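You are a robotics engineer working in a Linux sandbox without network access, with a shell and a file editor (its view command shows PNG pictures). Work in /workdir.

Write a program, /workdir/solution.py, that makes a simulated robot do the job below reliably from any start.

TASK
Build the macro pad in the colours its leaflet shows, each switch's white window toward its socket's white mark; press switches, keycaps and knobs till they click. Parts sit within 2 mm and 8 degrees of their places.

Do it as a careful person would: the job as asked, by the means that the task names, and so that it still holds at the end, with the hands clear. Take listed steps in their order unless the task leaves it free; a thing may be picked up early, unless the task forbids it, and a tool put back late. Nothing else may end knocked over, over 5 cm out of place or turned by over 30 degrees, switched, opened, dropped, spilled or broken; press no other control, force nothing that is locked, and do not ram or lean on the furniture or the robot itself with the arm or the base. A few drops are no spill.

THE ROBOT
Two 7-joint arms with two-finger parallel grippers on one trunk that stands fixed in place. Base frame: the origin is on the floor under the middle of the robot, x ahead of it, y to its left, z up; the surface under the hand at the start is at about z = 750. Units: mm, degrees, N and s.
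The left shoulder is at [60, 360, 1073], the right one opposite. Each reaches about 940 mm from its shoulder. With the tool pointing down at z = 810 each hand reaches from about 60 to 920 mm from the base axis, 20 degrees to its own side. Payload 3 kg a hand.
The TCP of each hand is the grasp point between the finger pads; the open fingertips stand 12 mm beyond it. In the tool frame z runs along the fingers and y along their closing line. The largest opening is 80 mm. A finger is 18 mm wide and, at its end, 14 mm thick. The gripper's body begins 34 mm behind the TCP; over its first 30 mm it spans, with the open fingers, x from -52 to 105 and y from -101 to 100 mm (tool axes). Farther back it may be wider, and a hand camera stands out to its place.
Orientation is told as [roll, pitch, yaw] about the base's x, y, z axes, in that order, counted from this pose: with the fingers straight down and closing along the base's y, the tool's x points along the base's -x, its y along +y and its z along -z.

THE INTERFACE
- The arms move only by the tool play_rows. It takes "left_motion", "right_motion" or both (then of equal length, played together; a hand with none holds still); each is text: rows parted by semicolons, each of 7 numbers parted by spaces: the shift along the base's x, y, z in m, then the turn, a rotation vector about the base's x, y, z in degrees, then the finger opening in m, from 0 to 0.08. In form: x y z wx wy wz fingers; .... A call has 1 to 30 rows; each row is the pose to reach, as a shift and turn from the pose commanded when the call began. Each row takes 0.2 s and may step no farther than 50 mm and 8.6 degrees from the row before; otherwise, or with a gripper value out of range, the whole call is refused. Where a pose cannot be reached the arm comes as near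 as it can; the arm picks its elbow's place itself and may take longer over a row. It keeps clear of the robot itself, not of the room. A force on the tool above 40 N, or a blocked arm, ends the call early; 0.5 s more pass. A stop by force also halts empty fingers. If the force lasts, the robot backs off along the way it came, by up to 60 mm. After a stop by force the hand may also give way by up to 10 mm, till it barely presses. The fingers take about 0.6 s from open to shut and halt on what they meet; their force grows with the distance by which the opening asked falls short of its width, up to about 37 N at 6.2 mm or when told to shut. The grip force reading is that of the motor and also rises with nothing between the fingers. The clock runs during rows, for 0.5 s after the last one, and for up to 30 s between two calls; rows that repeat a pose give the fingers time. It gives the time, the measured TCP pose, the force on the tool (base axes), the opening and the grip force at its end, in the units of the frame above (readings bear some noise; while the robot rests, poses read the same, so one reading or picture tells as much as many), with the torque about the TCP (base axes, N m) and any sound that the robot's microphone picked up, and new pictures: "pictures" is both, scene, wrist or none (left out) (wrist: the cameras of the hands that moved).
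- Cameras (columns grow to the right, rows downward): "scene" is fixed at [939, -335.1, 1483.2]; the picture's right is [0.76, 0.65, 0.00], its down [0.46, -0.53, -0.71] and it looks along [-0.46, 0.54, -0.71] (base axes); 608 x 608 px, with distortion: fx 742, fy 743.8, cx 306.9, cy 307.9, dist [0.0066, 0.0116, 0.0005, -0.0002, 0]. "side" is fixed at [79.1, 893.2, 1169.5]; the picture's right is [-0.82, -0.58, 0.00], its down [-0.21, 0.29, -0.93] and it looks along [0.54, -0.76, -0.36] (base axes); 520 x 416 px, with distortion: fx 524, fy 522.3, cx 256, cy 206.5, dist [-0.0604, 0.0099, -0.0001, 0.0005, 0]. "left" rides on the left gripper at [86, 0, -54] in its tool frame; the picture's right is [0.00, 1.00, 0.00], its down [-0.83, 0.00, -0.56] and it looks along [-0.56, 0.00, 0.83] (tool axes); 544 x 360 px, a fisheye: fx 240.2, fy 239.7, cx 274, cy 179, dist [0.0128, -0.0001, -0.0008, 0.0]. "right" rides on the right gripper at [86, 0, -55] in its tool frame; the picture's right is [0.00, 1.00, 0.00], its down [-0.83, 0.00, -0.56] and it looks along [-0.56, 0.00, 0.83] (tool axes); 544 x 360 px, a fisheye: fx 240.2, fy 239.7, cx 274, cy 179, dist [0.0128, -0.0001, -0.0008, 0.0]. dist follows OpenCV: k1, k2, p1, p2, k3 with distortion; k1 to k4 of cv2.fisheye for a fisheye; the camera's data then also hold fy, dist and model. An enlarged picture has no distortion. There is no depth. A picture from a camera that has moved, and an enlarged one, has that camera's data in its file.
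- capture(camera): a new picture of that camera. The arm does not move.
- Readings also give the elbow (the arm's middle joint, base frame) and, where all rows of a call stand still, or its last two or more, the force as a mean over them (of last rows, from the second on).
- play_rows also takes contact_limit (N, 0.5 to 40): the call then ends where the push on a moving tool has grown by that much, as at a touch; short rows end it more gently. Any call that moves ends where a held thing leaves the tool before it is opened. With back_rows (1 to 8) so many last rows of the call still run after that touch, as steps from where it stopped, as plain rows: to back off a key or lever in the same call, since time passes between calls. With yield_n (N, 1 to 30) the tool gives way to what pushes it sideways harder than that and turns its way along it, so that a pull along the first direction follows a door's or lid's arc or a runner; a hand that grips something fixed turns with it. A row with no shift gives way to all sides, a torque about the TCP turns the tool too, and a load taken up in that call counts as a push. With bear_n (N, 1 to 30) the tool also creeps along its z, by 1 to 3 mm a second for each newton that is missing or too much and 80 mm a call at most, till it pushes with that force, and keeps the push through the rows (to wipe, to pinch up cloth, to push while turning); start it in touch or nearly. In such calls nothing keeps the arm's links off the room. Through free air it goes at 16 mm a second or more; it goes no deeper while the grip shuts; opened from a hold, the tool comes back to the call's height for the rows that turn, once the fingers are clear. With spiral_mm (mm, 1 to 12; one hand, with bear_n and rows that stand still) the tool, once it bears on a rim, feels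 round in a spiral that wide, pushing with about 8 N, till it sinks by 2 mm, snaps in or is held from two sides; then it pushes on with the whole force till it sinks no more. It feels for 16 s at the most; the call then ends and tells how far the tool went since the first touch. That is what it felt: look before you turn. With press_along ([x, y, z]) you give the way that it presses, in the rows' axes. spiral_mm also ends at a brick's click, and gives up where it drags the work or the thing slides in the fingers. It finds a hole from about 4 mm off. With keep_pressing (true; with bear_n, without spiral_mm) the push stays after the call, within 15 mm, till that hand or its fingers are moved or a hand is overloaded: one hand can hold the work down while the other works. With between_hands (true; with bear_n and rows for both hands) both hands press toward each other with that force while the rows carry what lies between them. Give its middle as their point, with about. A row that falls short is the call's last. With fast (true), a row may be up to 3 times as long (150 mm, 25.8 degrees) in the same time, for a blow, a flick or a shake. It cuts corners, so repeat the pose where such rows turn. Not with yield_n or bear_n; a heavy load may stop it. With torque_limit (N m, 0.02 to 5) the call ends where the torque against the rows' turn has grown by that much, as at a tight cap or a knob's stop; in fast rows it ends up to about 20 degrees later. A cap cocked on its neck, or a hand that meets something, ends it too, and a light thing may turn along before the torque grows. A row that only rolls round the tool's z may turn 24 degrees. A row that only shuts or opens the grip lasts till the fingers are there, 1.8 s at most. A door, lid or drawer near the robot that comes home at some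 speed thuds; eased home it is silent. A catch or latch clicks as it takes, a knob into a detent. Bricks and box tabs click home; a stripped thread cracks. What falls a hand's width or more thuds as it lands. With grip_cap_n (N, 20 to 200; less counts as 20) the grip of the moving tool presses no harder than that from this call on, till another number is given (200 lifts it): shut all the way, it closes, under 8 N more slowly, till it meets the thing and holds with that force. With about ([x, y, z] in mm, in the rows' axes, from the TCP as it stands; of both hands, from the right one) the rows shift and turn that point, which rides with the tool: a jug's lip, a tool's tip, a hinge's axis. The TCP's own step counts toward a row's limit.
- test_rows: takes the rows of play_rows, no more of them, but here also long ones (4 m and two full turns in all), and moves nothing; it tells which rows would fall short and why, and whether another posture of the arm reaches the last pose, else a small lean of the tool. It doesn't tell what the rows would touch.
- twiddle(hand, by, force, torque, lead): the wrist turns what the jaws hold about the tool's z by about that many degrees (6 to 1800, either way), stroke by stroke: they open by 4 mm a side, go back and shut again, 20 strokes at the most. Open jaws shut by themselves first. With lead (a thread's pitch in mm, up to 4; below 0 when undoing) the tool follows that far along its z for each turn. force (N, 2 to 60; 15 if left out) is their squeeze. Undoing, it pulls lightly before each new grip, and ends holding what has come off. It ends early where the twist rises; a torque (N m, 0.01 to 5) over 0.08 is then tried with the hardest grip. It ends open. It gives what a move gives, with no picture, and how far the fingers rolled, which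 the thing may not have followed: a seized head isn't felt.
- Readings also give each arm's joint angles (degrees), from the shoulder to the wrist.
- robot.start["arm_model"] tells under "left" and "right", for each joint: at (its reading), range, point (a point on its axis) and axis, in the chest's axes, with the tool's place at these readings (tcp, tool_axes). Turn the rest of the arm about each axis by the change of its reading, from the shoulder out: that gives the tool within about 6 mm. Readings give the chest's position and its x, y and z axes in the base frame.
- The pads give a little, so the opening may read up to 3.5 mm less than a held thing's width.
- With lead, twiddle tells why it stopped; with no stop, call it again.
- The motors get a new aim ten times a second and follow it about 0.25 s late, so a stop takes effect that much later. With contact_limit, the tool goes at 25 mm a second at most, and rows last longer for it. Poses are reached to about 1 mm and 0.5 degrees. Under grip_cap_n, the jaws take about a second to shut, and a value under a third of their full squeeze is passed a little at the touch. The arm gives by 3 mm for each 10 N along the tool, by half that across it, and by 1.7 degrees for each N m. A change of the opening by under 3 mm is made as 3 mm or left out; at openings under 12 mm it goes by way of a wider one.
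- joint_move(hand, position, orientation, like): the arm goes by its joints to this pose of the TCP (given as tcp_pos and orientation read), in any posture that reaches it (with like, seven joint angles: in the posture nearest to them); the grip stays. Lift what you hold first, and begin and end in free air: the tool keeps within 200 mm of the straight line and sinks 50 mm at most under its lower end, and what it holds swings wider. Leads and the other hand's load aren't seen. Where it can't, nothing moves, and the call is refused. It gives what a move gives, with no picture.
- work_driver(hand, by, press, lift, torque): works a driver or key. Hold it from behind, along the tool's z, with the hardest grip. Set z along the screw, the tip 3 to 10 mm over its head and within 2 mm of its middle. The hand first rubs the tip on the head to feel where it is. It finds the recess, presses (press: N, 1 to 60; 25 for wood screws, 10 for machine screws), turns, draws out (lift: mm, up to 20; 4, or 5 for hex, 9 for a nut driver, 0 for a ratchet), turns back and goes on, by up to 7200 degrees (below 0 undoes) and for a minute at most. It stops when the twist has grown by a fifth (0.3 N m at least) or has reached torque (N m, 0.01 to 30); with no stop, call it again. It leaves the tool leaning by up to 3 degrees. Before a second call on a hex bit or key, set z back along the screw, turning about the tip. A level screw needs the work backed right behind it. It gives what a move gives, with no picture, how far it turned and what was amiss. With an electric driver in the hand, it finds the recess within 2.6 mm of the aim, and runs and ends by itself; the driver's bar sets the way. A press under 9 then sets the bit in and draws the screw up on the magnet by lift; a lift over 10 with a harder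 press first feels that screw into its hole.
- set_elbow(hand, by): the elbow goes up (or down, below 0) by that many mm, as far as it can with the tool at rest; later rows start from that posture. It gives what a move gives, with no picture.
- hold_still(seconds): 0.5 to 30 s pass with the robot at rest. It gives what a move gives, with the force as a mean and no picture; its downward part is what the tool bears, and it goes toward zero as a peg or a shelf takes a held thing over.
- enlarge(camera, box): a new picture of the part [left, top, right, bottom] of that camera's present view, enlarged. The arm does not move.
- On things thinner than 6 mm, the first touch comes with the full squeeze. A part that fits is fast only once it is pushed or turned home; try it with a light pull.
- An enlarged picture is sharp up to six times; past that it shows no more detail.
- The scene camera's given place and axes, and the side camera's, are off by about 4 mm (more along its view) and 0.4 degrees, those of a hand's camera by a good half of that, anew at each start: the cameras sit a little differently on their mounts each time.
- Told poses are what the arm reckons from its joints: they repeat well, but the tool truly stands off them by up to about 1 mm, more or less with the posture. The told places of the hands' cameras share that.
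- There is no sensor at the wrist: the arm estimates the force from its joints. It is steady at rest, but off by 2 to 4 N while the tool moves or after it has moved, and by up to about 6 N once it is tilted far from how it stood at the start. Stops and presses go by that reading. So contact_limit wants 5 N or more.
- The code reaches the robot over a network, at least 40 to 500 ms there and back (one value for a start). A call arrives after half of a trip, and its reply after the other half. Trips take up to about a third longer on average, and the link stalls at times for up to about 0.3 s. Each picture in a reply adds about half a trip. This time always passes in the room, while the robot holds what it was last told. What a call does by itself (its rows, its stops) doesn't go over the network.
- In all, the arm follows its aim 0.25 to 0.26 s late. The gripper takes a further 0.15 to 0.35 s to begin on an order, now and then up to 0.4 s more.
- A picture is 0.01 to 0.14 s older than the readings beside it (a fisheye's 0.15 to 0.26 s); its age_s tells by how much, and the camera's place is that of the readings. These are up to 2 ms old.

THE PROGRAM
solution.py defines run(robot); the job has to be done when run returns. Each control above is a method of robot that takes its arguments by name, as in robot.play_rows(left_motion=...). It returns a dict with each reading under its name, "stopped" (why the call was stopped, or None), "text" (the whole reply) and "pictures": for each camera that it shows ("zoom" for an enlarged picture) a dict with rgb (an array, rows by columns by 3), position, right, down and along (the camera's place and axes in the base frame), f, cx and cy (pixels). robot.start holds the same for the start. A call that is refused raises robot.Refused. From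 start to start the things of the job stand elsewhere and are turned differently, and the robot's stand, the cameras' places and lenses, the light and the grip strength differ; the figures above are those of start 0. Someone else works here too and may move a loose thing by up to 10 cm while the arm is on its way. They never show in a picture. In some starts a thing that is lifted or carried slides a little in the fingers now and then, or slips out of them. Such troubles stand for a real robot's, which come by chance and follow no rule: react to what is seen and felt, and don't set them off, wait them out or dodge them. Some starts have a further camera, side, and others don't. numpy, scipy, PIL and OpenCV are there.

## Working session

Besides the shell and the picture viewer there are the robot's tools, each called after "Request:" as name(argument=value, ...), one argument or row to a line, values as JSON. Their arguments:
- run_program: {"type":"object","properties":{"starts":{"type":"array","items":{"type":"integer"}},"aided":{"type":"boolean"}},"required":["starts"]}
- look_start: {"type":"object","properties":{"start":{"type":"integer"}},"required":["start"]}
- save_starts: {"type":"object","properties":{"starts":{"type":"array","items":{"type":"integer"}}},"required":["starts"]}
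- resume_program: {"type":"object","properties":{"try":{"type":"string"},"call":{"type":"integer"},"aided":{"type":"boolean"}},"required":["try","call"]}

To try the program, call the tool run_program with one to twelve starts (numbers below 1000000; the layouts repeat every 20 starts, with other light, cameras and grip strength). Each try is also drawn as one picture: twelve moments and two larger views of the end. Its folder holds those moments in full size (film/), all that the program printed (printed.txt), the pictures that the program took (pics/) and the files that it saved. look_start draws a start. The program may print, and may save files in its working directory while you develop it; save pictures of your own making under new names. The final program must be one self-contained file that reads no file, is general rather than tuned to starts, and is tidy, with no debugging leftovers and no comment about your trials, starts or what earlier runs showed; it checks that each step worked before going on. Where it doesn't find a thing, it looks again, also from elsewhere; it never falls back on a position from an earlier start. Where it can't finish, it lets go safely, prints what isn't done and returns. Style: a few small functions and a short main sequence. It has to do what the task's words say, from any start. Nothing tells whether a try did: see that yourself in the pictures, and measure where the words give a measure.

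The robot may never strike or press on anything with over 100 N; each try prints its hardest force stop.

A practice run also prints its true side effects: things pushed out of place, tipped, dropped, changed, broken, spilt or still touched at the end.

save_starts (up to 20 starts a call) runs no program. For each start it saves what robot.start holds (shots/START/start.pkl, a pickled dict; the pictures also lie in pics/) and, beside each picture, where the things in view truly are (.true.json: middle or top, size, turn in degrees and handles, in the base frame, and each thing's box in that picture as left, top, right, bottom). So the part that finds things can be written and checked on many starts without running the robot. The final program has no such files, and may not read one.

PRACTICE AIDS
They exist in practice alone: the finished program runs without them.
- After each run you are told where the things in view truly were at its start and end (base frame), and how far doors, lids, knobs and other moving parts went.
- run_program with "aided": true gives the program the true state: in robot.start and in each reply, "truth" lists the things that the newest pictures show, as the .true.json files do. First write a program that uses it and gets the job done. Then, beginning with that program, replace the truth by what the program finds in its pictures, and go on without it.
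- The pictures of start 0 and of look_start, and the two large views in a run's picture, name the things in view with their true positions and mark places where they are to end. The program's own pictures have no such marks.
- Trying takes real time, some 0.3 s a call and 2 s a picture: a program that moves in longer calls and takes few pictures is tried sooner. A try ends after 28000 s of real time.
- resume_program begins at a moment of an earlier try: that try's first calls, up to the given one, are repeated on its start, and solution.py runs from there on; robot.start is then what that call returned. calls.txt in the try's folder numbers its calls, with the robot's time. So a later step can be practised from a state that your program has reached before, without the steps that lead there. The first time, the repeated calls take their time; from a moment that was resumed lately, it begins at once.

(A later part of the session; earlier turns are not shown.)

```bash
cd /workdir/dev && cat src/c_move.py src/z_debug.py build.py
```

```text
# Moving

class Hand:
    """One arm with its gripper and camera. Its frame has the base's axes when the fingers point down."""

    def __init__(self, robot, name):
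        self.robot, self.name, self.side = robot, name, 1 if name == "left" else -1
        self.reply, self.lens = robot.start, robot.start["pictures"][name]
        self.aim, self.opening, self.clicked = self.pose, 80, False
        self.mount, self.correction = between(self.pose, camera_pose(self.lens)), np.eye(4)

    @property
    def pose(self):
        roll, pitch, yaw = self.reply[self.name + "_orientation"]
        return pose(self.reply[self.name + "_tcp_pos"], yaw, pitch, roll)

    @property
    def gap(self):
        return self.reply[self.name + "_finger_gap"]

    def distance(self, point):
        return np.hypot(point[0] - 60, point[1] - 360 * self.side)

    def twist(self, frame):
        """How far the wrist stands from the middle of its range at this pose."""
        bearing = np.degrees(np.arctan2(frame[1, 3] - 360 * self.side, frame[0, 3] - 60))
        return wrap(yaw_of(frame) - bearing + 45 * self.side)

    def move(self, target=None, opening=None, step=40, rest=1, **options):
        """One straight move; tells whether the hand arrived."""
        target = self.aim if target is None else target
        self.opening = self.opening if opening is None else opening
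        shift = target[:3, 3] - self.aim[:3, 3]
        turn = Rotation.from_matrix(target[:3, :3] @ self.aim[:3, :3].T).as_rotvec(degrees=True)
        count = min(int(max(np.linalg.norm(shift) / step, np.linalg.norm(turn) / 8)) + 1, 30 - rest)
        shares = np.minimum(np.arange(1, count + rest + 1) / count, 1)
        rows = [[*share * shift / 1000, *share * turn, self.opening / 1000] for share in shares]
        motion = "; ".join(" ".join(f"{value:.6f}" for value in row) for row in rows)
        self.reply = self.robot.play_rows(**{self.name + "_motion": motion}, **options)
        self.clicked |= any(line.startswith("heard") and ("snap" in line or "click" in line)
                            for line in self.reply["text"].splitlines())
        arrived = not self.reply["stopped"] and np.linalg.norm((self.pose - target)[:3, 3]) < 2.5
        log_move(self, target, options)  #D
        self.aim = target if arrived else self.pose
        return arrived

    def rise(self):
        if self.aim[2, 3] < TRAVEL - 1:
            self.move(raised(self.aim, TRAVEL - self.aim[2, 3]), step=20, rest=0)

    def travel(self, target, opening=None):
        """Goes to the target by a way that clears the trays and keeps within the wrist's range."""
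        self.rise()
        above = raised(target, max(TRAVEL - target[2, 3], 0))
        swing = wrap(yaw_of(above) - yaw_of(self.aim), self.twist(above) - self.twist(self.aim))
        if abs(swing) > 150:
            self.move(pose((self.aim + above)[:3, 3] / 2, yaw_of(self.aim) + swing / 2), opening, rest=0)
        arrived = self.move(above, opening, rest=2)
        return arrived and (target[2, 3] >= TRAVEL or self.move(target, step=5, rest=2, contact_limit=10))

    def settle(self, target):
        """Takes out what is left between the hand and a target close by."""
        for _ in range(2):
            error = (target - self.pose)[:3, 3]
            if np.abs(error[:2]).max() < 0.35 and np.abs(target - self.pose)[:3, :3].max() < 0.015:
                break
            self.move(pose(self.aim[:3, 3] + error - target[:3, 3]) @ target, step=5)

    def lower(self, height, force=7, step=2):
        """Goes straight down to this height or till it touches; returns how far above the height it ended."""
        self.move(raised(self.aim, height - self.pose[2, 3]), step=step, contact_limit=force)
        return self.pose[2, 3] - height

    def park(self):
        home = pose((420, 450 * self.side, 1020))
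        if not np.allclose(self.aim, home):
            self.travel(home)

    def look(self, points, blocks=()):
        """An enlarged picture round the points."""
        local = apply(np.linalg.inv(self.pose @ self.mount @ self.correction), points)
        off_axis = np.linalg.norm(local[:, :2], axis=1, keepdims=True)
        angle = np.arctan2(off_axis, local[:, 2:])
        radius = angle if self.lens.get("model") == "fisheye" else np.tan(np.minimum(angle, 1.3))
        pixels = [self.lens["cx"], self.lens["cy"]] + self.lens["f"] * radius * local[:, :2] / off_axis
        size = np.array(self.lens["rgb"].shape[1::-1])
        low, high = np.clip(pixels.min(0), 0, size - 40), np.clip(pixels.max(0), 40, size)
        box = [int(value) for value in (*low, *np.maximum(high, low + 40))]
        picture = self.robot.enlarge(camera=self.name, box=box)["pictures"]["zoom"]
        fingers = [(self.pose @ pose(yaw=yaw) @ pose((0, self.gap / 2, 0)), np.array(low), np.array(high))
                   for yaw in (0, 180) for low, high in (((-10, 1, -12.5), (10, 16, 16)), ((-13, 10, 8), (13, 45, 50)))]
        view = View(picture, self.correction, fingers + list(blocks))  #D
        keep(view, self)  #D
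        return View(picture, self.correction, fingers + list(blocks))


import os, pickle, time
np.set_printoptions(suppress=True, linewidth=250, precision=2)
_LOG = []; _N = [0, 0]
def _f(a):
    if isinstance(a, np.ndarray) and a.shape == (4, 4):
        r = Rotation.from_matrix(a[:3, :3]).as_euler("xyz", degrees=True)
        return "[%.2f %.2f %.2f|r%.1f p%.1f y%.1f]" % (*a[:3, 3], *r)
    if isinstance(a, (float, np.floating)): return "%.2f" % a
    return str(a)
def note(*a):
    if not _LOG: _LOG.append(open("log.txt", "w"))
    print("#%d" % _N[1], *[_f(x) for x in a], file=_LOG[0], flush=True)
def log_move(h, target, options):
    r = h.reply
    extra = [l[:110] for l in r["text"].split("\n") if l and not l.startswith(("left_", "right_", "chest", "t:", "left j", "right j", "stops so", "truth"))]
    note("   .", h.name[0], "t%.0f" % r["t"], h.pose, "err", (h.pose - target)[:3, 3], "gap", h.gap, "F", r[h.name + "_force"], options or "", extra or "")
def show(tag, v, frame, model):
    im = np.clip(v.rgb, 0, 255).astype(np.uint8).copy(); E = model.edges(between(frame, v.pose)[:3, 3])
    P, F, N, ok = find_edges(v, frame, E, .8); q = v.pixels(apply(frame, P)) if len(P) else []
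    for a, b, n, o in zip(q, F, N, ok):
        t = np.array([n[1], -n[0]]); t = t / np.linalg.norm(t) * 4; good = o and abs((a - b) @ n) < .35
        cv2.line(im, tuple(np.int32((a - t) * 16)), tuple(np.int32((a + t) * 16)), (0, 255, 0) if good else (255, 0, 255), 1, cv2.LINE_AA, 4)
    name = "%03d_%s" % (_N[1], tag); cv2.putText(im, name, (5, 15), 0, .5, (255, 255, 0))
    cv2.imwrite("o" + name + ".jpg", im[..., ::-1])
    pickle.dump(frame, open("f" + name + ".pkl", "wb"))
def keep(v, h):
    pickle.dump(dict(rgb=cv2.imencode(".jpg", v.rgb[..., ::-1].astype(np.uint8), [1, 97, cv2.IMWRITE_JPEG_SAMPLING_FACTOR, cv2.IMWRITE_JPEG_SAMPLING_FACTOR_444])[1], focal=v.focal, centre=v.centre, told=v.told, pose=v.pose, blocks=v.blocks, hand=h.pose, gap=h.gap, name=h.name, truth=_T[0]), open("v%03d.pkl" % _N[1], "wb"))
_T = [None]
def try_install(b, part):
    if part.kind is KEYCAP and not any(p.spot == part.spot for p in b.pad.parts): return
    try: install(b, part)
    except Stuck as e: note("SKIP", e); print("skip", e)
def dropped(b, h, part):
    at = h.pose[:3, 3]; note("DROP", part.colour, part.kind.name, h.pose); print("DROP", part.colour, part.kind.name, at)
    h.move(opening=40); survey(h, at[:2]); T = _T[0] or []
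    T = [t for t in T if part.colour in t["name"] and part.kind.name in t["name"] and not any(np.allclose(t["centre"], s["centre"], atol=2.5) and abs(t["yaw"] - s["yaw"]) < 5 for s in _T[1] if s["name"] == t["name"])]
    for t in T:
        if part.kind is SWITCH and abs(t["centre"][2] - 774) < 2 and b.pad.covers(t["centre"]): continue
        note("LIES", t); print("LIES", t["centre"], t["tilt"], t["yaw"]); c = np.array(t["centre"])
        for yaw, off in ((0, (45, 0, 55)), (-70 * h.side, (0, 0, 50)), (50 * h.side, (0, 0, 50))):
            h.travel(pose(c, yaw) @ pose(off)); h.look(box_corners(pose(c), 26, 26))
def final_look(b):
    if b.pad.frame is None: return
    h = b.take(b.left); m = b.pad.frame[:3, 3]
    h.travel(pose(m + (10, 0, 110), 0, 10), opening=80); v = h.look(box_corners(b.pad.frame, 85, 55)); cv2.imwrite("final.jpg", v.rgb[..., ::-1].astype(np.uint8))
_run = run
def run(robot):
    class Proxy:
        start, Refused = robot.start, robot.Refused
        def __getattr__(self, name):
            def call(**k):
                _N[1] += 1
                r = getattr(robot, name)(**k); _T[0] = r.get("truth") or _T[0]
                return r
            return call
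    _T.append(robot.start.get('truth') or []); _run(Proxy())
import glob,sys,re
files=sorted(glob.glob('/workdir/dev/src/*.py'))
if 'final' in sys.argv:
    text=''.join(open(f).read() for f in files if not f.endswith('z_debug.py'))
    text=''.join(l for l in text.splitlines(True) if not l.rstrip().endswith('#D'))
else: text=''.join(open(f).read() for f in files)
compile(text,'s','exec'); open('/workdir/solution.py','w').write(text); print(len(text.splitlines()),'lines')
```

```bash
cd /workdir/dev && cat src/d_job.py
```

```text
# The job

class Bench:
    """The two hands and what is known of the pad and the leaflet."""

    def __init__(self, robot):
        self.left, self.right = Hand(robot, "left"), Hand(robot, "right")
        self.pad, self.sheet, self.ready, self.last_spot = Pad(), None, [], {}

    def take(self, hand):
        (self.right if hand is self.left else self.left).park()
        return hand

    def nearest(self, *points):
        return self.take(min(self.ready, key=lambda hand: max(hand.distance(point) for point in points)))

    def clearance(self, frame):
        """The room between the gripper's body and the leaflet."""
        body = [[x, y * side, 34] for x, y in ((25, 100), (-25, 100), (52, 25), (-105, 25)) for side in (1, -1)]
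        points = apply(between(self.sheet, frame), body)
        return np.where((points[:, 0] > -385) & (points[:, 0] < 85), points[:, 2], 100).min()

    def strain(self, hand, frame):
        twist = abs(hand.twist(frame))
        return twist / 10 + max(twist - 135, 0) * 3 + max(4 - self.clearance(frame), 0) * 10


def survey(hand, spot):
    hand.travel(pose((*spot, 1030), 0, 20))
    return hand.look(box_corners(pose((*spot, PLATE)), 180, 180))


def find_pad(hand, pad):
    spots = SEARCH_SPOTS + [(500, 20), (500, 220)]
    for spot in spots if pad.frame is None else [pad.frame[:2, 3]] + spots:
        view = survey(hand, spot)
        frame, quality = best_of(fit([view], pad, guess, [5, 5, 3, 0, 0, 4], (6, 4, 2, 1.2)) for guess in pad.guesses(view, spot))
        note("find_pad", frame, quality); show("find", view, frame, pad)  #D
        if quality > 0.55:
            pad.frame = pose((*view.at_height(frame[:3, 3], PLATE)[:2], PLATE), yaw_of(frame))
            return
    raise Stuck("the case is not to be seen")


def read_leaflet(bench):
    hand, (x, y) = bench.take(bench.left), bench.pad.frame[:2, 3]
    for back, aside in ((20, 0), (50, -60), (50, 60), (90, -130), (90, 130)):
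        hand.travel(pose((x - back, y + aside, 930), 0, -30), opening=80)
        view = hand.look(box_corners(pose((x + 190, y + aside, 860)), 0, 240, -130, 130))
        bench.sheet = read_sheet(view, (x + 190, y, 860))
        parts = [] if bench.sheet is None else sheet_parts(view, bench.sheet)
        if len(parts) == 2 * len(SOCKETS) + len(SHAFTS):
            return parts
    raise Stuck("the leaflet cannot be read")


def calibrate(bench, hand):
    """Learns how the hand's camera truly sits, from four views of the case."""
    pad = bench.pad
    for _ in range(3):
        views, middle = [], apply(pad.frame, (-10, 0, 0))
        for yaw, pitch, ahead, up in ((45, 0, 0, 70), (0, 30, 20, 110), (0, -15, -40, 70), (-90, 0, 0, 70)):
            hand.travel(pose(middle, yaw * hand.side) @ pose((ahead, 0, up), 0, pitch), opening=80)
            views.append(hand.look(box_corners(pad.frame @ pose((-15, 0, 0)), 60, 42)))
        frame, quality = fit(views, pad, pad.frame, [5, 5, 5, 0, 0, 3, 4, 4, 4, 0.3, 0.3, 0.3], (7, 5, 3, 1.5, 0.8))
        shares = [fit([view], pad, frame, [0.1, 0.1, 0.1], (0.8,))[1] for view in views]
        note("calibrate", hand.name, frame, quality, np.array(shares), between(views[0].told, views[0].pose)[:3, 3])  #D
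        if min(shares) > 0.5:
            pad.frame, hand.correction = frame, between(views[0].told, views[0].pose)
            bench.ready.append(hand)
            return
        find_pad(hand, pad)
    raise Stuck(f"the {hand.name} camera does not agree with itself about the case")


def candidates(bench, part):
    """Looks over the trays, then over the rest of the table, and yields the points where the part may lie."""
    spots = [bench.last_spot.get(part.kind.name, SEARCH_SPOTS[1 if part.kind is SWITCH else 2])] + SEARCH_SPOTS
    for on_tray in (True,):
        for spot in spots:
            view = survey(bench.nearest(spot), spot)
            for point in sightings(view, spot, part, on_tray)[:4]:
                if not bench.pad.covers(point) and bench.clearance(pose(point + (45, 0, 55))) > 5:
                    yield point


def choose_grasp(bench, hand, part, found, attempt):
    """The hand's pose on the part, and the part's pose as it is to be counted from then on."""
    options = []
    for quarter in (0, 180) if part.kind is SWITCH else (0, 90, 180, 270):
        grasp = found @ pose((0, 0, part.kind.grip), quarter)
        turned = found if part.kind is SWITCH else found @ pose(yaw=quarter)
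        ends = [bench.pad.place(part) @ pose(yaw=turn) @ between(turned, grasp) for turn in part.kind.turns]
        cost = bench.strain(hand, grasp) + min(bench.strain(hand, end) for end in ends) + 20 * abs(grasp[0, 0])
        options.append((cost, quarter, turned))
    options = sorted(options, key=lambda option: option[0])
    _, quarter, turned = [option for option in options if option[0] < options[0][0] + 40][:2][::-1 if attempt % 2 else 1][0]
    return turned, pose((0, 0, part.kind.grip), quarter if part.kind is SWITCH else 0)


def grasp_at(bench, hand, part, point, attempt):
    """Takes the part if it stands at the point; returns its pose in the hand and where it stood, or None."""
    kind = part.kind
    hand.travel(pose(point + (45, 0, 55)), opening=2 * kind.half + 25)
    views = [hand.look(box_corners(pose(point), 32, 32))]
    found, quality = rough_pose(views[0], kind, point)
    note("rough", found, quality); show("rough", views[0], found, kind)  #D
    if quality < 0.7:
        return None
    found, grip = choose_grasp(bench, hand, part, found, attempt)
    hand.travel(raised(found @ grip, 26))
    views.append(hand.look(box_corners(found, 20, 20, 0, 12)))
    found, quality = fit(views, kind, found, [3, 3, 4, 0, 0, 4 * (kind is not KNOB)])
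    note("fine", found, quality); show("fine", views[1], found, kind)  #D
    if quality < 0.62:
        return None
    grasp = found @ grip
    hand.move(raised(grasp, kind.top + 6), opening=2 * kind.half + 3, step=5, rest=3, contact_limit=10)
    hand.settle(raised(grasp, kind.top + 6))
    if hand.lower(grasp[2, 3], step=3) > 1.5:
        note("BLOCKED")  #D
        return None
    hand.move(opening=0, rest=2)
    held = between(hand.pose, found)
    note("held", held, hand.gap)  #D
    held = pose((held[0, 3] * (kind is not KNOB), 0, held[2, 3]), yaw_of(grip))
    return (held, found) if holds(hand, kind) else None


def holds(hand, kind):
    return abs(hand.gap + 0.8 - 2 * kind.half) < 2


def pick(bench, part):
    for attempt, point in enumerate(candidates(bench, part)):
        hand = bench.nearest(point, bench.pad.place(part)[:3, 3])
        taken = grasp_at(bench, hand, part, point, attempt)
        if taken:
            bench.last_spot[part.kind.name] = point[:2] - (20, 0)
            return (hand, *taken)
        if hand.opening == 0:
            hand.move(opening=2 * part.kind.half + 5, rest=2)
    raise Stuck(f"no {part.colour} {part.kind.name} could be picked up")


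def track_pad(hand, pad, blocks):
    """Measures the case anew from where the hand is; tells whether it was still there."""
    view = hand.look(box_corners(pad.frame, 80, 48), pad.blocks() + blocks)
    frame, quality = fit([view], pad, pad.frame, [4, 4, 0.7, 0, 0, 3], (5, 3, 1.5, 0.8))
    note("track", frame, quality); show("track", view, frame, pad)  #D
    if quality > 0.5:
        pad.frame = frame
    return quality > 0.5


def pose_in_hand(hand, kind, held):
    view = hand.look(box_corners(hand.pose @ held, 16, 16, -4, 14))
    frame, quality = best_of(fit([view], kind, raised(hand.pose @ held, -slide), [0.3, 0.3, 1, 0, 0.7, 0], (1.2, 0.8))
                             for slide in (0, 1.5, 3, 4.5))
    note("in hand", between(held, between(hand.pose, frame)), quality, hand.gap); show("held", view, frame, kind)  #D
    return between(hand.pose, frame) if quality > 0.4 else held


def seat_pose(bench, hand, part, held):
    poses = [bench.pad.place(part) @ pose(yaw=turn) @ np.linalg.inv(held) for turn in part.kind.turns]
    return min(poses, key=lambda frame: bench.strain(hand, frame))


def insert(bench, hand, part, held):
    """Carries the part to its place and sets it in; tells whether it went in."""
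    kind = part.kind
    hand.rise()  #D
    pose_in_hand(hand, kind, held)  #D
    for _ in range(4):
        hand.travel(raised(seat_pose(bench, hand, part, held), 44 - kind.seat))
        if not holds(hand, kind):
            dropped(bench, hand, part)  #D
            return False
        if not track_pad(hand, bench.pad, [kind.block(hand.pose @ held)]):
            find_pad(hand, bench.pad)
            continue
        hand.move(raised(seat_pose(bench, hand, part, held), kind.entry + 8), step=5, rest=2, contact_limit=10)
        held = pose_in_hand(hand, kind, held)
        seat = seat_pose(bench, hand, part, held)
        hand.settle(raised(seat, hand.pose[2, 3] - seat[2, 3]))
        hand.clicked = False
        left = hand.lower(seat[2, 3] - 3) - 3
        note("TOUCH", kind.name, left, between(seat, hand.pose), "clear", bench.clearance(seat), hand.gap)  #D
        if left < 3 and holds(hand, kind):
            return True
        hand.rise()
    return False


def press(hand, pad, part):
    """Lets go of the part and pushes on its top with the shut fingers till it clicks."""
    top = pose(pad.place(part)[:3, 3] + (0, 0, part.kind.crown + 12), yaw_of(hand.aim))
    hand.move(opening=2 * part.kind.half + 4, rest=2)
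    hand.move(raised(top, 8), step=10, rest=0)
    hand.move(opening=0, rest=0)
    for force in (10, 14, 18, 22, 26, 30, 35):
        if not hand.clicked:
            left = hand.lower(top[2, 3] - 18, force, step=1.5) - 18
            note("PRESS", part.kind.name, force, hand.clicked, left)  #D
    return hand.clicked


def sits(hand, pad, part):
    """Whether a picture shows the part at its place."""
    hand.move(raised(hand.aim, 16), opening=30, step=12, rest=2)
    place = pad.place(part)
    view = hand.look(box_corners(place, 20, 20, 0, 12), pad.blocks())
    frame, quality = fit([view], part.kind, place, [0.3, 0.6, 2, 0, 0, 3], (3, 1.5, 0.8))
    note("SITS", part.kind.name, between(place, frame), quality); show("sits", view, frame, part.kind)  #D
    return quality > 0.4 and np.linalg.norm((frame - place)[:3, 3]) < 2


def install(bench, part):
    for _ in range(3):
        note("=====", part.colour, part.kind.name, part.spot)  #D
        hand, held, origin = pick(bench, part)
        if insert(bench, hand, part, held):
            press(hand, bench.pad, part)
            sits(hand, bench.pad, part)
            bench.pad.parts.append(part)
            return
        if holds(hand, part.kind):
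            hand.travel(raised(origin @ np.linalg.inv(held), 12))
            hand.lower(hand.pose[2, 3] - 16)
        hand.move(opening=2 * part.kind.half + 5, rest=2)
    raise Stuck(f"the {part.colour} {part.kind.name} does not go home")


def run(robot):
    bench, parts = Bench(robot), []
    try:
        find_pad(bench.take(bench.left), bench.pad)
        parts = read_leaflet(bench)
        for hand in (bench.right, bench.left):
            if hand.distance(bench.pad.frame[:3, 3]) < 740:
                calibrate(bench, bench.take(hand))
        for part in parts:
            try_install(bench, part)
        print("The macro pad is built.")
    except (Stuck, robot.Refused) as trouble:
        missing = [f"{part.colour} {part.kind.name}" for part in parts if part not in bench.pad.parts]
        print(f"Not finished: {trouble}. Still to fit: {', '.join(missing) or 'all parts'}.")
    final_look(bench)  #D
    bench.left.park()
    bench.right.park()
```

```bash
cd /workdir && ls && ls runs | tail -30 && ls runs/010_start6 | head -20 && cat dev/stats.py dev/lg.sh dev/t_find.py && python dev/stats.py 010 900 | head -80
```

```text
dev
pics
runs
shots
solution.py
start0
002_start1
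003_start0
004_start0
005_start0
005_start4
006_start0
007_start0
008_start1
008_start2
008_start27
008_start36
008_start45
008_start53
009_start0
009_start2
010_start0
010_start1
010_start10
010_start11
010_start14
010_start3
010_start4
010_start5
010_start6
010_start7
010_start8
010_start9
calls.txt
f003_find.pkl
f027_rough.pkl
f030_fine.pkl
f037_held.pkl
f039_track.pkl
f041_held.pkl
f047_track.pkl
f049_held.pkl
f055_track.pkl
f057_held.pkl
f065_sits.pkl
f071_rough.pkl
f074_fine.pkl
f079_held.pkl
f081_track.pkl
f083_held.pkl
f088_track.pkl
f090_held.pkl
f099_sits.pkl
import sys,glob,re,numpy as np
np.set_printoptions(suppress=True,linewidth=250,precision=2)
num=lambda s:[float(x) for x in re.findall(r'-?\d+\.?\d*',s)]
Q={}
for d in sorted(glob.glob('/workdir/runs/%s_start*'%sys.argv[1]),key=lambda d:int(d.split('start')[1])):
    ev=[];F={'switch':[],'keycap':[],'knob':[]};kind=None;last=None
    for l in open(d+'/log.txt'):
        n,w=l.split()[0],l.split()[1]
        if w=='=====':
            kind=l.split()[3]; name=l.split()[2]+kind[:2]
            if l.split(None,1)[1]==last: ev.append(n+' AGAIN '+name)
            last=l.split(None,1)[1]
        elif w=='PRESS':
            if 'True' in l: F[kind].append(int(l.split()[3])); Q.setdefault('pressz '+kind,[]).append(float(l.split()[-1]))
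            elif l.split()[3]=='35': ev.append(n+' NOCLICK '+name+l.split()[-1])
        elif w=='in':
            v=num(l.split('hand')[1]); Q.setdefault('inhand q '+kind,[]).append(v[6])
            if abs(v[2])>1.3 or abs(v[4])>2 or abs(v[0])>.6: ev.append('%s slide %s x%.1f z%.1f p%.1f q%.2f'%(n,name,v[0],v[2],v[4],v[6]))
        elif w=='TOUCH':
            v=num(l.split(kind)[1]); Q.setdefault('touch '+kind,[]).append(v[0])
            if v[0]>=3 or v[7]<3: ev.append('%s touch %s %.1f (%.1f %.1f) clear %.0f'%(n,name,v[0],v[1],v[2],v[7]))
        elif w=='SITS': v=num(l.split(kind)[1]); Q.setdefault('sits z '+kind,[]).append(v[2]); Q.setdefault('sits q '+kind,[]).append(v[6])
        elif w in('rough','fine','track','find_pad'):
            v=num(l.split(w)[1]); Q.setdefault(w+' q '+str(kind),[]).append(v[6])
            if w=='fine' and v[6]>.62: Q.setdefault('fine z '+kind,[]).append(v[2])
            if v[6]<.7: ev.append('%s %s %s %.2f'%(n,w,name if kind else '',v[6]))
        elif w.isupper() or w[0].isupper(): ev.append(l.strip()[:90])
        elif w=='.' and ('stopped' in l and 'as much as was asked' not in l or 'out of reach' in l or 'heard' in l and 'snap' not in l): ev.append(n+' '+l[l.index("['"):].strip()[:90])
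    print(d.split('/')[-1],*[' '.join(map(str,F[k]))+' |' for k in F]); 
    if ev: print('    ','; '.join(ev)[:int(sys.argv[2]) if len(sys.argv)>2 else 900])
for k in sorted(Q): print(k,len(Q[k]),np.percentile(Q[k],[0,5,50,95,100]))
#!/bin/bash
awk -v a=$2 -v b=$3 '{n=substr($1,2)+0} n>=a&&n<=b' /workdir/runs/$1/log.txt | sed -E "s/\['stopped in row ([0-9]+).*as much as was asked.*/TOUCHED \1/; s/\['heard: snap.*/SNAP/; s/\{'contact_limit': ([0-9]+)\}/lim\1/; s/ t[0-9]+ / /; s/    \././; s/([0-9]\.[0-9])0\b/\1/g" | cut -c1-${4:-150}
import pickle,time
src=open('src/a_head.py').read()+open('src/b_see.py').read()
note=print
exec(src)
import sys; M=sys.modules[__name__]
from data import *
np.set_printoptions(suppress=True,linewidth=200,precision=2)
for s in (1,2,27,36,45,53):
    D=load(s); c=[t for t in D['truth'] if 'case' in t['name']][0]; v=mkview(M,D['survey1']); p=Pad(); t=time.time()
    F=[fit([v],p,g,[5,5,3,0,0,4],(6,4,2,1.2)) for g in p.guesses(v,(560,110))]; f,q=best_of(F)
    print(s,c['centre'],c['yaw'],f[:3,3],round(yaw_of(f),1),np.array([x[1] for x in F]),'%.1fs'%(time.time()-t))
    v=mkview(M,D['leaflet']); sh=read_sheet(v,(720,c['centre'][1],860)); print(sh[:3,3] if sh is not None else None)
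    if sh is not None: print([x.colour for x in sheet_parts(v,sh)], 'foot',sh[0,3]-(sh[2,3]-750)/np.tan(np.radians(60)))
010_start0 22 14 14 18 10 14 14 18 | 18 18 18 18 18 22 14 14 | 14 22 |
     #444 rough blackke 0.58
010_start1 18 14 14 18 18 14 18 18 | 26 18 22 18 22 14 18 18 | 26 22 |
     #262 fine whiteke 0.52; #553 slide silverkn x-0.4 z-5.0 p-0.8 q0.86; #557 slide silverkn x-0.3 z-5.0 p-0.8 q0.88
010_start3 14 18 14 18 14 18 14 18 | 22 22 18 14 18 22 18 22 | 18 18 |
     #37 slide redsw x0.1 z-1.6 p0.5 q0.51; #461 rough blackke 0.60; #510 touch goldkn 9.6 (-0.2 -0.2) clear 40; #544 touch silverkn 1.2 (0.0 0.2) clear 2
010_start4 18 18 10 10 14 18 18 18 | 18 22 18 18 14 22 14 22 | 22 18 |
     #9 ['right hand out of reach, approached as far as the arm can: row 7 (row 7: the arm is stre; #371 slide pinkke x-0.1 z-2.2 p-0.5 q0.75; #478 rough blackke 0.60; #542 fine silverkn 0.69
010_start5 14 18 14 14 18 14 18 14 | 18 22 18 14 26 14 22 22 | 18 18 |
     #389 ['left hand out of reach, approached as far as the arm can: row 14 (row 14: the arm is str; #508 ['left hand out of reach, approached as far as the arm can: row 4 (row 4: the arm is stret
010_start6 14 18 10 14 14 18 18 14 | 22 18 18 18 18 22 18 14 | 18 26 |
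     #44 touch redsw 3.1 (-0.7 1.4) clear 27; #52 touch redsw 3.9 (-0.7 0.2) clear 26; #85 touch redsw 4.1 (-0.7 -0.2) clear 50; #122 touch redsw 3.4 (-0.3 0.8) clear 73; #129 touch redsw 3.8 (-0.8 0.8) clear 72; #137 touch redsw 3.6 (-0.9 0.3) clear 72; #145 touch redsw 3.8 (-0.4 -1.1) clear 72; #150 AGAIN redsw; #196 touch redsw 3.7 (-0.6 0.8) clear 94; #430 slide pinkke x-0.1 z-3.2 p-0.4 q0.74; #545 fine blackke 0.69
010_start7 14 14 14 14 14 14 14 18 | 22 22 26 18 22 14 22 22 | 14 18 |
     #226 touch bluesw 3.9 (-0.1 0.1) clear 74; #355 slide pinkke x-0.0 z-3.8 p-0.1 q0.79; #462 rough blackke 0.69
010_start8 14 18 14 14 14 18 18 14 | 18 14 18 18 22 18 14 18 | 18 22 |
     #404 slide tealke x0.0 z-2.2 p0.0 q0.76; #482 fine goldkn 0.62; #508 fine silverkn 0.68
010_start9 14 14 14 14 18 14 14 14 | 22 26 22 18 26 22 22 22 | 14 22 |
     #130 ['stopped in row 11 (left hand): the force on the tool passed its limit at 41 N (the readi; #386 BLOCKED
010_start10 14 18 14 14 14 14 14 14 | 22 26 18 22 14 22 22 22 | 14 22 |
010_start11 14 18 18 14 14 18 14 18 | 18 18 18 18 18 14 18 18 | 22 18 |
     #223 touch bluesw 4.6 (-1.1 -0.5) clear 6; #260 touch bluesw 1.4 (0.4 0.3) clear -3; #273 rough whiteke 0.60; #369 slide pinkke x0.1 z-2.5 p-0.0 q0.75; #492 touch blackke 1.1 (0.1 0.0) clear 2; #551 touch silverkn 4.2 (0.2 -0.3) clear -15; #559 touch silverkn 0.9 (0.5 -0.3) clear -15
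010_start14 14 18 14 18 14 14 18 18 | 22 22 18 22 18 22 22 22 | 18 18 |
     #43 touch redsw 9.8 (0.5 -0.5) clear -10; #49 touch redsw 7.2 (0.5 -0.0) clear -10; #56 touch redsw 1.5 (0.8 0.1) clear -10; #83 touch redsw 1.0 (0.6 0.3) clear -5; #111 touch redsw 0.9 (0.5 0.6) clear 1; #221 touch bluesw 3.9 (-0.7 -0.4) clear 31; #274 fine whiteke 0.39; #302 touch whiteke 0.7 (0.5 -0.4) clear -6; #333 touch yellowke 1.8 (0.4 0.1) clear -2; #379 fine pinkke 0.69; #408 fine greenke 0.69; #443 slide tealke x0.0 z-2.6 p0.0 q0.78; #522 fine goldkn 0.61; #567 fine silverkn 0.54; #581 fine silverkn 0.63
find_pad q None 14 [0.87 0.89 0.95 0.97 0.97]
fine q keycap 99 [0.39 0.71 0.85 0.93 0.95]
fine q knob 26 [0.54 0.61 0.73 0.78 0.8 ]
fine q switch 97 [0.73 0.77 0.87 0.9  0.92]
fine z keycap 97 [772.45 772.7  773.96 775.25 776.33]
fine z knob 23 [772.58 772.89 774.23 775.59 775.65]
fine z switch 97 [785.96 786.21 786.74 787.67 787.95]
inhand q keycap 192 [0.65 0.72 0.78 0.84 0.87]
inhand q knob 50 [0.81 0.83 0.86 0.89 0.89]
inhand q switch 206 [0.51 0.76 0.82 0.89 0.9 ]
pressz keycap 96 [-1.13 -0.35  0.92  1.84  2.69]
pressz knob 24 [-1.16 -1.06 -0.27  0.73  0.76]
pressz switch 96 [-0.73 -0.4   0.23  0.89  1.27]
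rough q keycap 104 [0.58 0.76 0.92 0.94 0.95]
rough q knob 26 [0.71 0.73 0.77 0.83 0.85]
rough q switch 97 [0.83 0.83 0.86 0.91 0.93]
sits q keycap 96 [0.67 0.84 0.92 0.93 0.94]
sits q knob 24 [0.75 0.8  0.86 0.89 0.9 ]
sits q switch 96 [0.86 0.9  0.92 0.93 0.94]
sits z keycap 96 [-2.61 -0.56  0.16  0.49  0.75]
sits z knob 24 [-0.74 -0.67 -0.    0.33  0.55]
sits z switch 96 [-0.79 -0.47 -0.01  0.46  0.62]
touch keycap 96 [-0.81  0.77  1.46  2.13  2.61]
touch knob 26 [-0.45  0.03  1.17  3.58  9.64]
touch switch 109 [0.14 0.62 1.41 3.91 9.77]
track q keycap 96 [0.79 0.82 0.89 0.93 0.94]
track q knob 26 [0.73 0.78 0.86 0.91 0.92]
track q switch 109 [0.75 0.8  0.88 0.93 0.93]
```

View /workdir/start0/pics/000_scene.png

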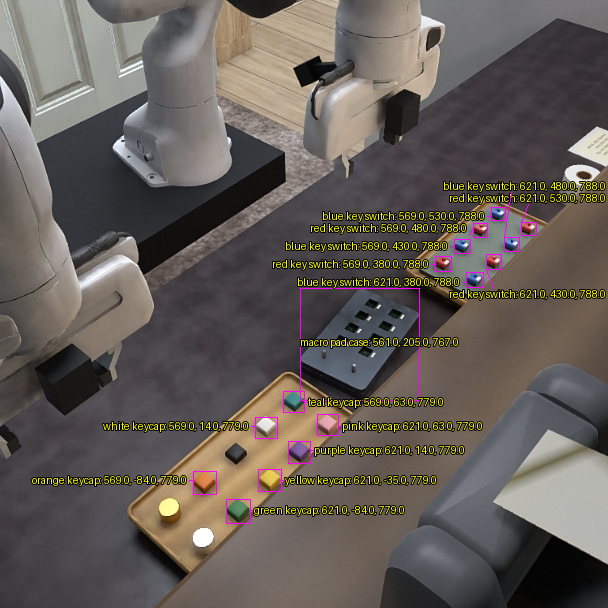

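```bash
cd /workdir && dev/lg.sh 010_start6 30 66 170; echo; dev/lg.sh 010_start9 120 134 260; echo; dev/lg.sh 010_start9 378 390 170
```

```text
#30 fine [620.95 429.33 786.44|r0.0 p0.0 y-89.6] 0.88
#31. l [620.4 429.7 809.9|r-0.1 p0.1 y-89.5] err [-0.55  0.37  0.36] gap 19.0 F [-1.1, -1.0, -1.1] lim10 
#32. l [621.5 428.8 809.0|r-0.1 p0.1 y-89.5] err [-0.   -0.15 -0.17] gap 19.0 F [0.1, -0.1, -0.9]  
#33. l [620.9 429.5 810.3|r-0.1 p0.1 y-89.5] err [-0.05  0.02  0.59] gap 19.0 F [0.1, -1.0, -0.8]  
#34. l [620.9 430.2 795.9|r-0.1 p0.1 y-89.5] err [-0.05  0.72 -0.45] gap 19.0 F [1.0, 0.0, -0.6] lim7 
#35. l [621.0 430.2 795.9|r-0.1 p0.1 y-89.5] err [ 0.05  0.72 -0.45] gap 14.6 F [1.1, 0.0, -0.5]  
#35 held [0.89 -0.04 -9.46|r0.1 p-0.1 y-0.1] 14.6
#36. l [621.3 429.8 823.9|r-0.1 p0.1 y-89.4] err [ 0.35  0.32 -0.1 ] gap 14.6 F [-1.7, -0.4, -2.0]  
#37 in hand [0.07 -0.24 -0.2|r-0.0 p-0.4 y-0.0] 0.86 14.6
#38. l [583.5 104.2 826.6|r0.0 p0.1 y163.5] err [-0.05  0.19  0.23] gap 14.6 F [-1.5, 0.0, 0.7]  
#39 track [531.67 139.14 773.94|r0.0 p0.0 y162.9] 0.76
#40. l [584.6 104.2 800.1|r0.0 p0.0 y163.0] err [ 0.04  0.19 -0.1 ] gap 14.6 F [-1.4, 0.8, -0.3] lim10 
#41 in hand [0.13 -0.29 -0.23|r0.0 p-0.2 y0.0] 0.89 14.6
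#42. l [584.7 104.3 800.1|r0.0 p0.0 y163.0] err [ 0.17  0.79 -0.1 ] gap 14.6 F [-1.4, 0.7, -0.3]  
#43. l [584.6 103.1 799.8|r0.0 p0.0 y163.0] err [ 0.21  0.19 -0.4 ] gap 14.6 F [-0.7, 0.8, -0.6]  
#44. l [584.8 102.2 787.0|r0.0 p0.0 y163.0] err [ 0.41 -0.71  5.66] gap 14.6 F [-2.6, 0.5, 1.6] lim7 TOUCHED 10
#44 TOUCH switch 3.07 [-0.68 1.36 3.06|r-0.0 p-0.2 y0.1] clear 26.73 14.6
#45. l [584.1 103.3 823.3|r-0.1 p0.2 y162.9] err [-0.7  1.1 -0.7] gap 14.6 F [-0.3, -1.8, -1.7]  
#46. l [584.2 104.6 827.8|r0.0 p0.2 y162.9] err [-0.36  0.9   0.17] gap 14.6 F [-0.9, -0.2, -2.5]  
#47 track [531.34 138.52 773.02|r0.0 p0.0 y163.5] 0.8
#48. l [584.6 104.8 799.2|r0.2 p0.6 y163.4] err [-0.01  1.14 -0.32] gap 14.6 F [-0.8, -1.3, 0.3] lim10 
#49 in hand [0.05 0.15 0.23|r-0.0 p-0.2 y0.0] 0.9 14.6
#50. l [584.1 104.0 799.6|r0.2 p0.6 y163.4] err [-0.57  1.33  0.08] gap 14.6 F [-0.9, -0.3, 0.4]  
#51. l [584.8 103.4 799.3|r0.2 p0.6 y163.4] err [-0.44  0.93  0.18] gap 14.6 F [-0.2, 0.1, -0.4]  
#52. l [585.2 103.4 786.7|r0.2 p0.6 y163.4] err [-0.04  0.93  7.09] gap 14.6 F [-1.0, 0.4, -0.4] lim7 TOUCHED 9
#52 TOUCH switch 3.91 [-0.66 0.23 3.9|r0.2 p0.1 y-0.1] clear 26.31 14.6
#53. l [584.2 103.0 824.0|r0.2 p0.6 y163.4] err [-1.  -0.4  0. ] gap 14.6 F [1.5, -1.0, -0.1]  
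#54. l [584.5 103.5 826.8|r-0.2 p0.8 y163.4] err [-0.17 -0.3   0.31] gap 14.6 F [1.4, -0.7, -1.0]  
#55 track [531.13 138.62 773.02|r0.0 p0.0 y163.5] 0.75
#56. l [584.5 103.7 799.2|r-0.2 p0.8 y163.4] err [ 0.05 -0.19 -0.09] gap 14.6 F [-1.9, 1.0, -1.2] lim10 
#57 in hand [0.06 -0.12 -0.09|r-0.0 p-0.2 y0.0] 0.9 14.6
#58. l [583.5 104.1 785.0|r-0.2 p0.8 y163.4] err [-0.95  0.21  5.03] gap 14.6 F [0.4, -1.6, 0.4] lim7 TOUCHED 10
#58 TOUCH switch 2.12 [0.98 -0.05 2.13|r-0.2 p0.2 y-0.1] clear 26.78 14.6
#59. l [583.7 103.9 785.0|r-0.2 p0.8 y163.4] err [ 0.2 -0.2  0. ] gap 19.7 F [0.2, -1.5, 0.1]  
#60. l [584.1 104.1 803.6|r-0.2 p-0.2 y163.5] err [ 0.56 -0.21  0.28] gap 19.7 F [0.4, -0.8, -0.7]  
#61. l [584.1 104.1 803.6|r-0.2 p-0.3 y163.5] err [ 0.56 -0.21  0.28] gap 0.0 F [0.3, -1.0, -0.7]  
#62. l [584.3 103.9 796.1|r-0.2 p-0.3 y163.5] err [ 0.76 -0.41 19.06] gap 0.0 F [-0.5, -0.5, -0.3] lim10 TOUCHED 10
#62 PRESS switch 10 False 0.78
#63. l [584.7 103.9 795.2|r-0.2 p-0.3 y163.5] err [ 0.4   0.   17.88] gap 0.0 F [0.3, -1.2, -1.7] lim14 SNAP
#63 PRESS switch 14 True -0.12
#64. l [584.3 103.6 810.6|r-0.2 p-0.3 y163.5] err [-0.4 -0.3 -0.6] gap 29.9 F [-2.2, -0.5, -1.6]  
#65 SITS switch [0.06 0.05 0.12|r0.0 p0.0 y0.3] 0.92
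#65 ===== red switch (-33, 18)
#66. l [584.5 104.1 823.3|r-0.2 p-0.3 y163.5] err [-0.2  0.2 -0.7] gap 29.9 F [-0.3, 0.4, -2.7]  

#120. l [569.1 229.8 797.4|r0.0 p0.2 y90.2] err [-0.2   0.07  0.09] gap 14.7 F [0.4, -0.6, 0.5]  
#120 held [0.82 0.1 -10.87|r0.0 p0.2 y-180.0] 14.7
#121. l [569.2 229.7 824.0|r0.0 p0.2 y90.2] err [-0.1  -0.03  0.  ] gap 14.7 F [0.2, -0.3, -0.1]  
#122 in hand [-0.08 -0.26 0.13|r0.0 p0.1 y0.0] 0.86 14.7
#123. l [545.3 167.1 825.3|r0.1 p0.2 y-1.4] err [-0.02  0.7  -0.22] gap 14.7 F [-0.1, 0.2, -0.4]  
#124. l [521.3 103.3 826.8|r-0.1 p0.2 y-93.4] err [-0.04  0.24 -0.23] gap 14.7 F [0.6, 0.2, -0.6]  
#125 track [538.27 80.52 772.58|r0.0 p0.0 y86.5] 0.86
#126. l [520.9 104.1 799.9|r-0.1 p0.2 y-93.4] err [-0.74  0.7  -0.35] gap 14.7 F [-0.8, -0.3, 0.9] lim10 
#127 in hand [-0.16 -0.2 -0.16|r-0.0 p0.1 y-0.0] 0.88 14.7
#128. l [521.8 103.5 800.1|r-0.1 p0.2 y-93.4] err [-0.39  0.65 -0.15] gap 14.7 F [-0.5, 0.4, 1.0]  
#129. l [521.9 103.5 800.1|r-0.1 p0.2 y-93.4] err [0.07 0.61 0.05] gap 14.7 F [-0.4, 0.5, 0.9]  
#130. l [521.4 103.3 784.9|r0.0 p0.2 y-93.4] err [-0.43  0.41  4.04] gap 14.7 F [-0.1, -0.2, 2.0] lim7 ['stopped in row 11 (left hand): the force on the tool passed its limit at 41 N (the readings are from after the']
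#130 TOUCH switch 0.99 [0.25 -0.03 0.99|r-0.0 p0.1 y0.1] clear 78.5 14.7
#131. l [521.7 102.9 784.9|r-0.1 p0.2 y-93.4] err [ 0.3 -0.4  0. ] gap 19.8 F [0.1, 0.0, 0.5]  
#132. l [521.5 102.8 802.4|r-0.1 p0.2 y-93.4] err [-0.09  0.21 -0.48] gap 19.8 F [0.0, -0.3, -0.4]  
#133. l [521.7 102.8 802.4|r0.1 p0.0 y-93.4] err [ 0.11  0.21 -0.48] gap 0.0 F [-1.3, -0.1, -0.5]  
#134. l [522.5 101.8 796.3|r0.1 p0.0 y-93.4] err [ 0.91 -0.79 18.95] gap 0.0 F [-0.3, -0.2, 1.0] lim10 TOUCHED 9
#134 PRESS switch 10 False 1.42

#378 sightings green [(-0.94, 614, -162)]
#379. r [658.5 -161.6 840.7|r-0.1 p0.3 y-0.3] err [-0.5  0.4  0. ] gap 43.0 F [0.5, 0.4, 0.3]  
#380 rough [614.9 -163.71 775.2|r0.0 p0.0 y4.9] 0.92
#381. r [614.2 -164.4 823.8|r0.2 p-0.1 y4.5] err [-0.7  -0.69 -0.2 ] gap 43.0 F [0.8, -1.2, 0.0]  
#382. r [614.9 -163.8 815.0|r0.2 p-0.1 y4.5] err [ 0.   -0.09  0.3 ] gap 43.0 F [0.0, -0.5, 0.1] lim10 
#383 fine [615.26 -163.97 774.33|r0.0 p0.0 y5.3] 0.75
#384. r [614.6 -164.0 803.3|r0.2 p-0.1 y5.0] err [-0.66 -0.03 -0.43] gap 21.0 F [1.5, -0.1, 0.6] lim10 
#385. r [615.3 -164.3 804.1|r0.2 p-0.1 y5.0] err [-0.61 -0.37 -0.06] gap 21.0 F [0.5, 0.3, 0.6]  
#386. r [615.4 -163.9 795.9|r0.3 p-0.1 y5.0] err [-0.51  0.03  8.01] gap 21.0 F [0.6, -1.3, 0.7] lim7 TOUCHED 5
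#386 BLOCKED
#387. r [615.7 -164.7 823.8|r0.2 p-0.1 y5.0] err [ 0.3 -0.8 -0.2] gap 21.0 F [1.1, -1.4, -0.8]  
#388. r [420.2 -450.4 1019.5|r-0.4 p-0.1 y0.3] err [ 0.2 -0.4 -0.5] gap 21.0 F [1.9, 0.3, -0.3]  
#389. l [559.3 109.6 1029.8|r0.0 p20.1 y-0.3] err [-0.7 -0.4 -0.2] gap 30.1 F [-0.1, -0.5, 0.8]  
#390 sightings green []
```

```bash
cd /workdir && dev/lg.sh 010_start3 500 520 170; echo; dev/lg.sh 010_start14 36 60 170
```

```text
#500. r [577.6 -252.1 811.7|r-0.1 p0.1 y90.2] err [-0.61  0.64  0.24] gap 25.0 F [-0.5, -2.0, -1.1]  
#501. r [577.7 -252.7 789.4|r-0.1 p0.1 y90.2] err [-0.51  0.04  0.06] gap 25.0 F [-0.7, -0.9, 0.0] lim7 
#502. r [577.6 -252.7 789.4|r-0.1 p0.1 y90.2] err [-0.61  0.04  0.06] gap 21.1 F [-0.7, -0.9, 0.0]  
#502 held [0.38 0.42 -13.81|r0.1 p-0.1 y-0.2] 21.1
#503. r [577.6 -252.5 824.3|r-0.1 p0.1 y90.2] err [-0.61  0.24  0.3 ] gap 21.1 F [0.5, -1.9, -3.0]  
#504 in hand [0.24 -0.05 0.19|r0.0 p-0.2 y-0.0] 0.85 21.1
#505. r [569.6 160.8 832.0|r-0.3 p0.0 y78.9] err [-0.68 -0.22  0.21] gap 21.1 F [-1.1, -2.2, -0.8]  
#506 track [580.92 99.72 773.91|r0.0 p0.0 y79.2] 0.87
#507. r [569.3 160.3 807.7|r-0.3 p0.0 y78.9] err [-0.91 -0.52 -0.03] gap 21.1 F [0.6, -0.3, 0.5] lim10 
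#508 in hand [0.34 -0.27 0.57|r-0.0 p-0.1 y0.0] 0.83 21.1
#509. r [570.0 160.6 807.9|r-0.3 p0.0 y79.0] err [-0.8  -0.5   0.17] gap 21.1 F [-0.1, -0.9, -0.1]  
#510. r [570.1 160.4 797.3|r-0.3 p0.0 y78.9] err [-0.7  -0.7  12.82] gap 21.1 F [-0.5, -1.3, 0.6] lim7 TOUCHED 8
#510 TOUCH knob 9.64 [-0.16 -0.24 9.64|r-0.3 p-0.1 y-0.3] clear 39.77 21.1
#511. r [569.9 160.2 823.3|r0.1 p0.2 y78.9] err [-0.2 -0.2 -0.7] gap 21.1 F [0.0, -2.6, -1.6]  
#512. r [569.6 161.7 831.3|r0.1 p0.2 y79.4] err [-0.29  1.13  0.14] gap 21.1 F [-0.3, -4.3, -1.6]  
#513 track [580.81 100.02 773.96|r0.0 p0.0 y79.2] 0.87
#514. r [569.7 161.2 807.3|r0.1 p0.2 y79.4] err [-0.07  0.33  0.09] gap 21.1 F [-1.0, -0.5, 0.7] lim10 
#515 in hand [0.39 0.1 -0.47|r0.0 p0.4 y0.0] 0.85 21.1
#516. r [569.6 160.4 807.1|r0.3 p-0.3 y79.5] err [-0.26  0.35 -0.11] gap 21.1 F [-0.3, -1.3, 0.6]  
#517. r [570.0 160.4 789.5|r0.3 p-0.3 y79.4] err [0.14 0.35 4.22] gap 21.1 F [1.7, -1.9, 0.7] lim7 TOUCHED 11
#517 TOUCH knob 1.33 [0.07 -0.21 1.33|r0.3 p-0.1 y0.2] clear 40.23 21.1
#518. r [570.0 160.4 789.5|r0.3 p-0.3 y79.4] err [0. 0. 0.] gap 26.2 F [1.8, -1.7, -0.3]  
#519. r [569.7 160.9 810.3|r0.1 p0.2 y79.5] err [-0.4  -0.22 -0.36] gap 26.2 F [0.3, -2.0, -1.8]  
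#520. r [569.8 161.4 810.5|r0.1 p0.1 y79.5] err [-0.3   0.28 -0.16] gap 0.0 F [0.2, -2.2, -1.7]  

#36 in hand [0.06 -0.07 -0.27|r0.0 p0.2 y-0.0] 0.87 14.9
#37. l [582.4 87.0 827.1|r0.0 p-0.3 y-102.5] err [ 0.25 -0.14  0.03] gap 14.9 F [1.4, -0.4, 1.2]  
#38 track [551.12 32.98 772.86|r0.0 p0.0 y-102.8] 0.87
#39. l [582.4 87.6 800.1|r0.0 p-0.2 y-102.9] err [0.43 0.11 0.31] gap 14.9 F [1.0, -1.2, 1.2] lim10 
#40 in hand [0.19 0.04 -0.34|r0.0 p0.3 y0.0] 0.84 14.9
#41. l [582.4 87.6 800.2|r0.0 p-0.2 y-102.9] err [ 0.84 -0.02  0.41] gap 14.9 F [0.9, -1.2, 1.1]  
#42. l [581.5 87.8 800.3|r0.0 p-0.2 y-102.9] err [0.36 0.05 0.61] gap 14.9 F [1.2, -1.2, 1.0]  
#43. l [581.4 87.4 793.4|r0.2 p-0.1 y-102.9] err [ 0.26 -0.35 13.38] gap 14.9 F [-0.8, -1.9, 2.9] lim7 TOUCHED 6
#43 TOUCH switch 9.77 [0.51 -0.5 9.77|r0.2 p0.2 y-0.1] clear -10.07 14.9
#44. l [581.3 88.3 823.4|r0.1 p-0.2 y-102.9] err [-0.1  0.9 -0.6] gap 14.9 F [0.8, -1.3, -0.3]  
#45. l [581.9 87.8 827.5|r-0.3 p-0.6 y-102.9] err [-0.09  0.07  0.17] gap 14.9 F [0.5, -1.7, 0.0]  
#46 track [551.0 32.87 772.98|r0.0 p0.0 y-102.8] 0.9
#47. l [581.9 87.5 800.3|r-0.3 p-0.6 y-102.9] err [ 0.05 -0.13  0.05] gap 14.9 F [0.5, -1.5, 1.7] lim10 
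#48 in hand [0.12 -0.03 0.12|r-0.0 p0.2 y0.0] 0.85 14.9
#49. l [581.8 87.4 790.8|r-0.0 p-0.6 y-102.8] err [-0.05 -0.23 10.23] gap 14.9 F [0.4, -0.7, 1.5] lim7 TOUCHED 7
#49 TOUCH switch 7.17 [0.45 -0.03 7.17|r-0.0 p-0.1 y-0.0] clear -10.07 14.9
#50. l [581.7 88.4 823.7|r-0.3 p-0.5 y-102.7] err [-0.1  1.  -0.3] gap 14.9 F [0.6, -0.7, 1.0]  
#51. l [581.7 88.3 826.7|r-0.3 p-0.5 y-102.8] err [-0.21  0.53 -0.63] gap 14.9 F [0.3, -0.3, 0.2]  
#52 track [550.89 32.75 772.96|r0.0 p0.0 y-102.9] 0.88
#53. l [582.1 88.3 799.4|r-0.3 p-0.5 y-102.8] err [ 0.23  0.68 -0.71] gap 14.9 F [1.0, -0.3, 0.4] lim10 
#54 in hand [0.07 -0.06 0.02|r0.0 p0.0 y0.0] 0.85 14.9
#55. l [581.8 87.5 799.7|r-0.3 p-0.5 y-102.8] err [ 0.09  0.5  -0.41] gap 14.9 F [1.4, -0.1, 0.2]  
#56. l [581.9 86.9 785.1|r0.4 p-0.4 y-102.7] err [ 0.19 -0.1   4.1 ] gap 14.9 F [0.7, 0.0, -0.7] lim7 TOUCHED 11
#56 TOUCH switch 1.51 [0.78 0.13 1.5|r0.4 p0.1 y0.2] clear -10.13 14.9
#57. l [582.0 86.9 785.1|r0.4 p-0.4 y-102.7] err [0.1 0.  0. ] gap 19.8 F [1.0, -0.4, -1.1]  
#58. l [581.9 86.9 803.6|r0.1 p0.1 y-102.8] err [ 0.11 -0.34  0.34] gap 19.8 F [0.7, -0.2, -0.8]  
#59. l [581.9 86.9 803.4|r0.1 p0.1 y-102.7] err [ 0.11 -0.34  0.14] gap 0.0 F [0.7, -0.1, -0.7]  
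#60. l [582.4 86.5 796.3|r0.1 p0.1 y-102.7] err [ 0.61 -0.74 19.18] gap 0.0 F [1.7, 0.8, 0.9] lim10 TOUCHED 9
#60 PRESS switch 10 False 1.04
```

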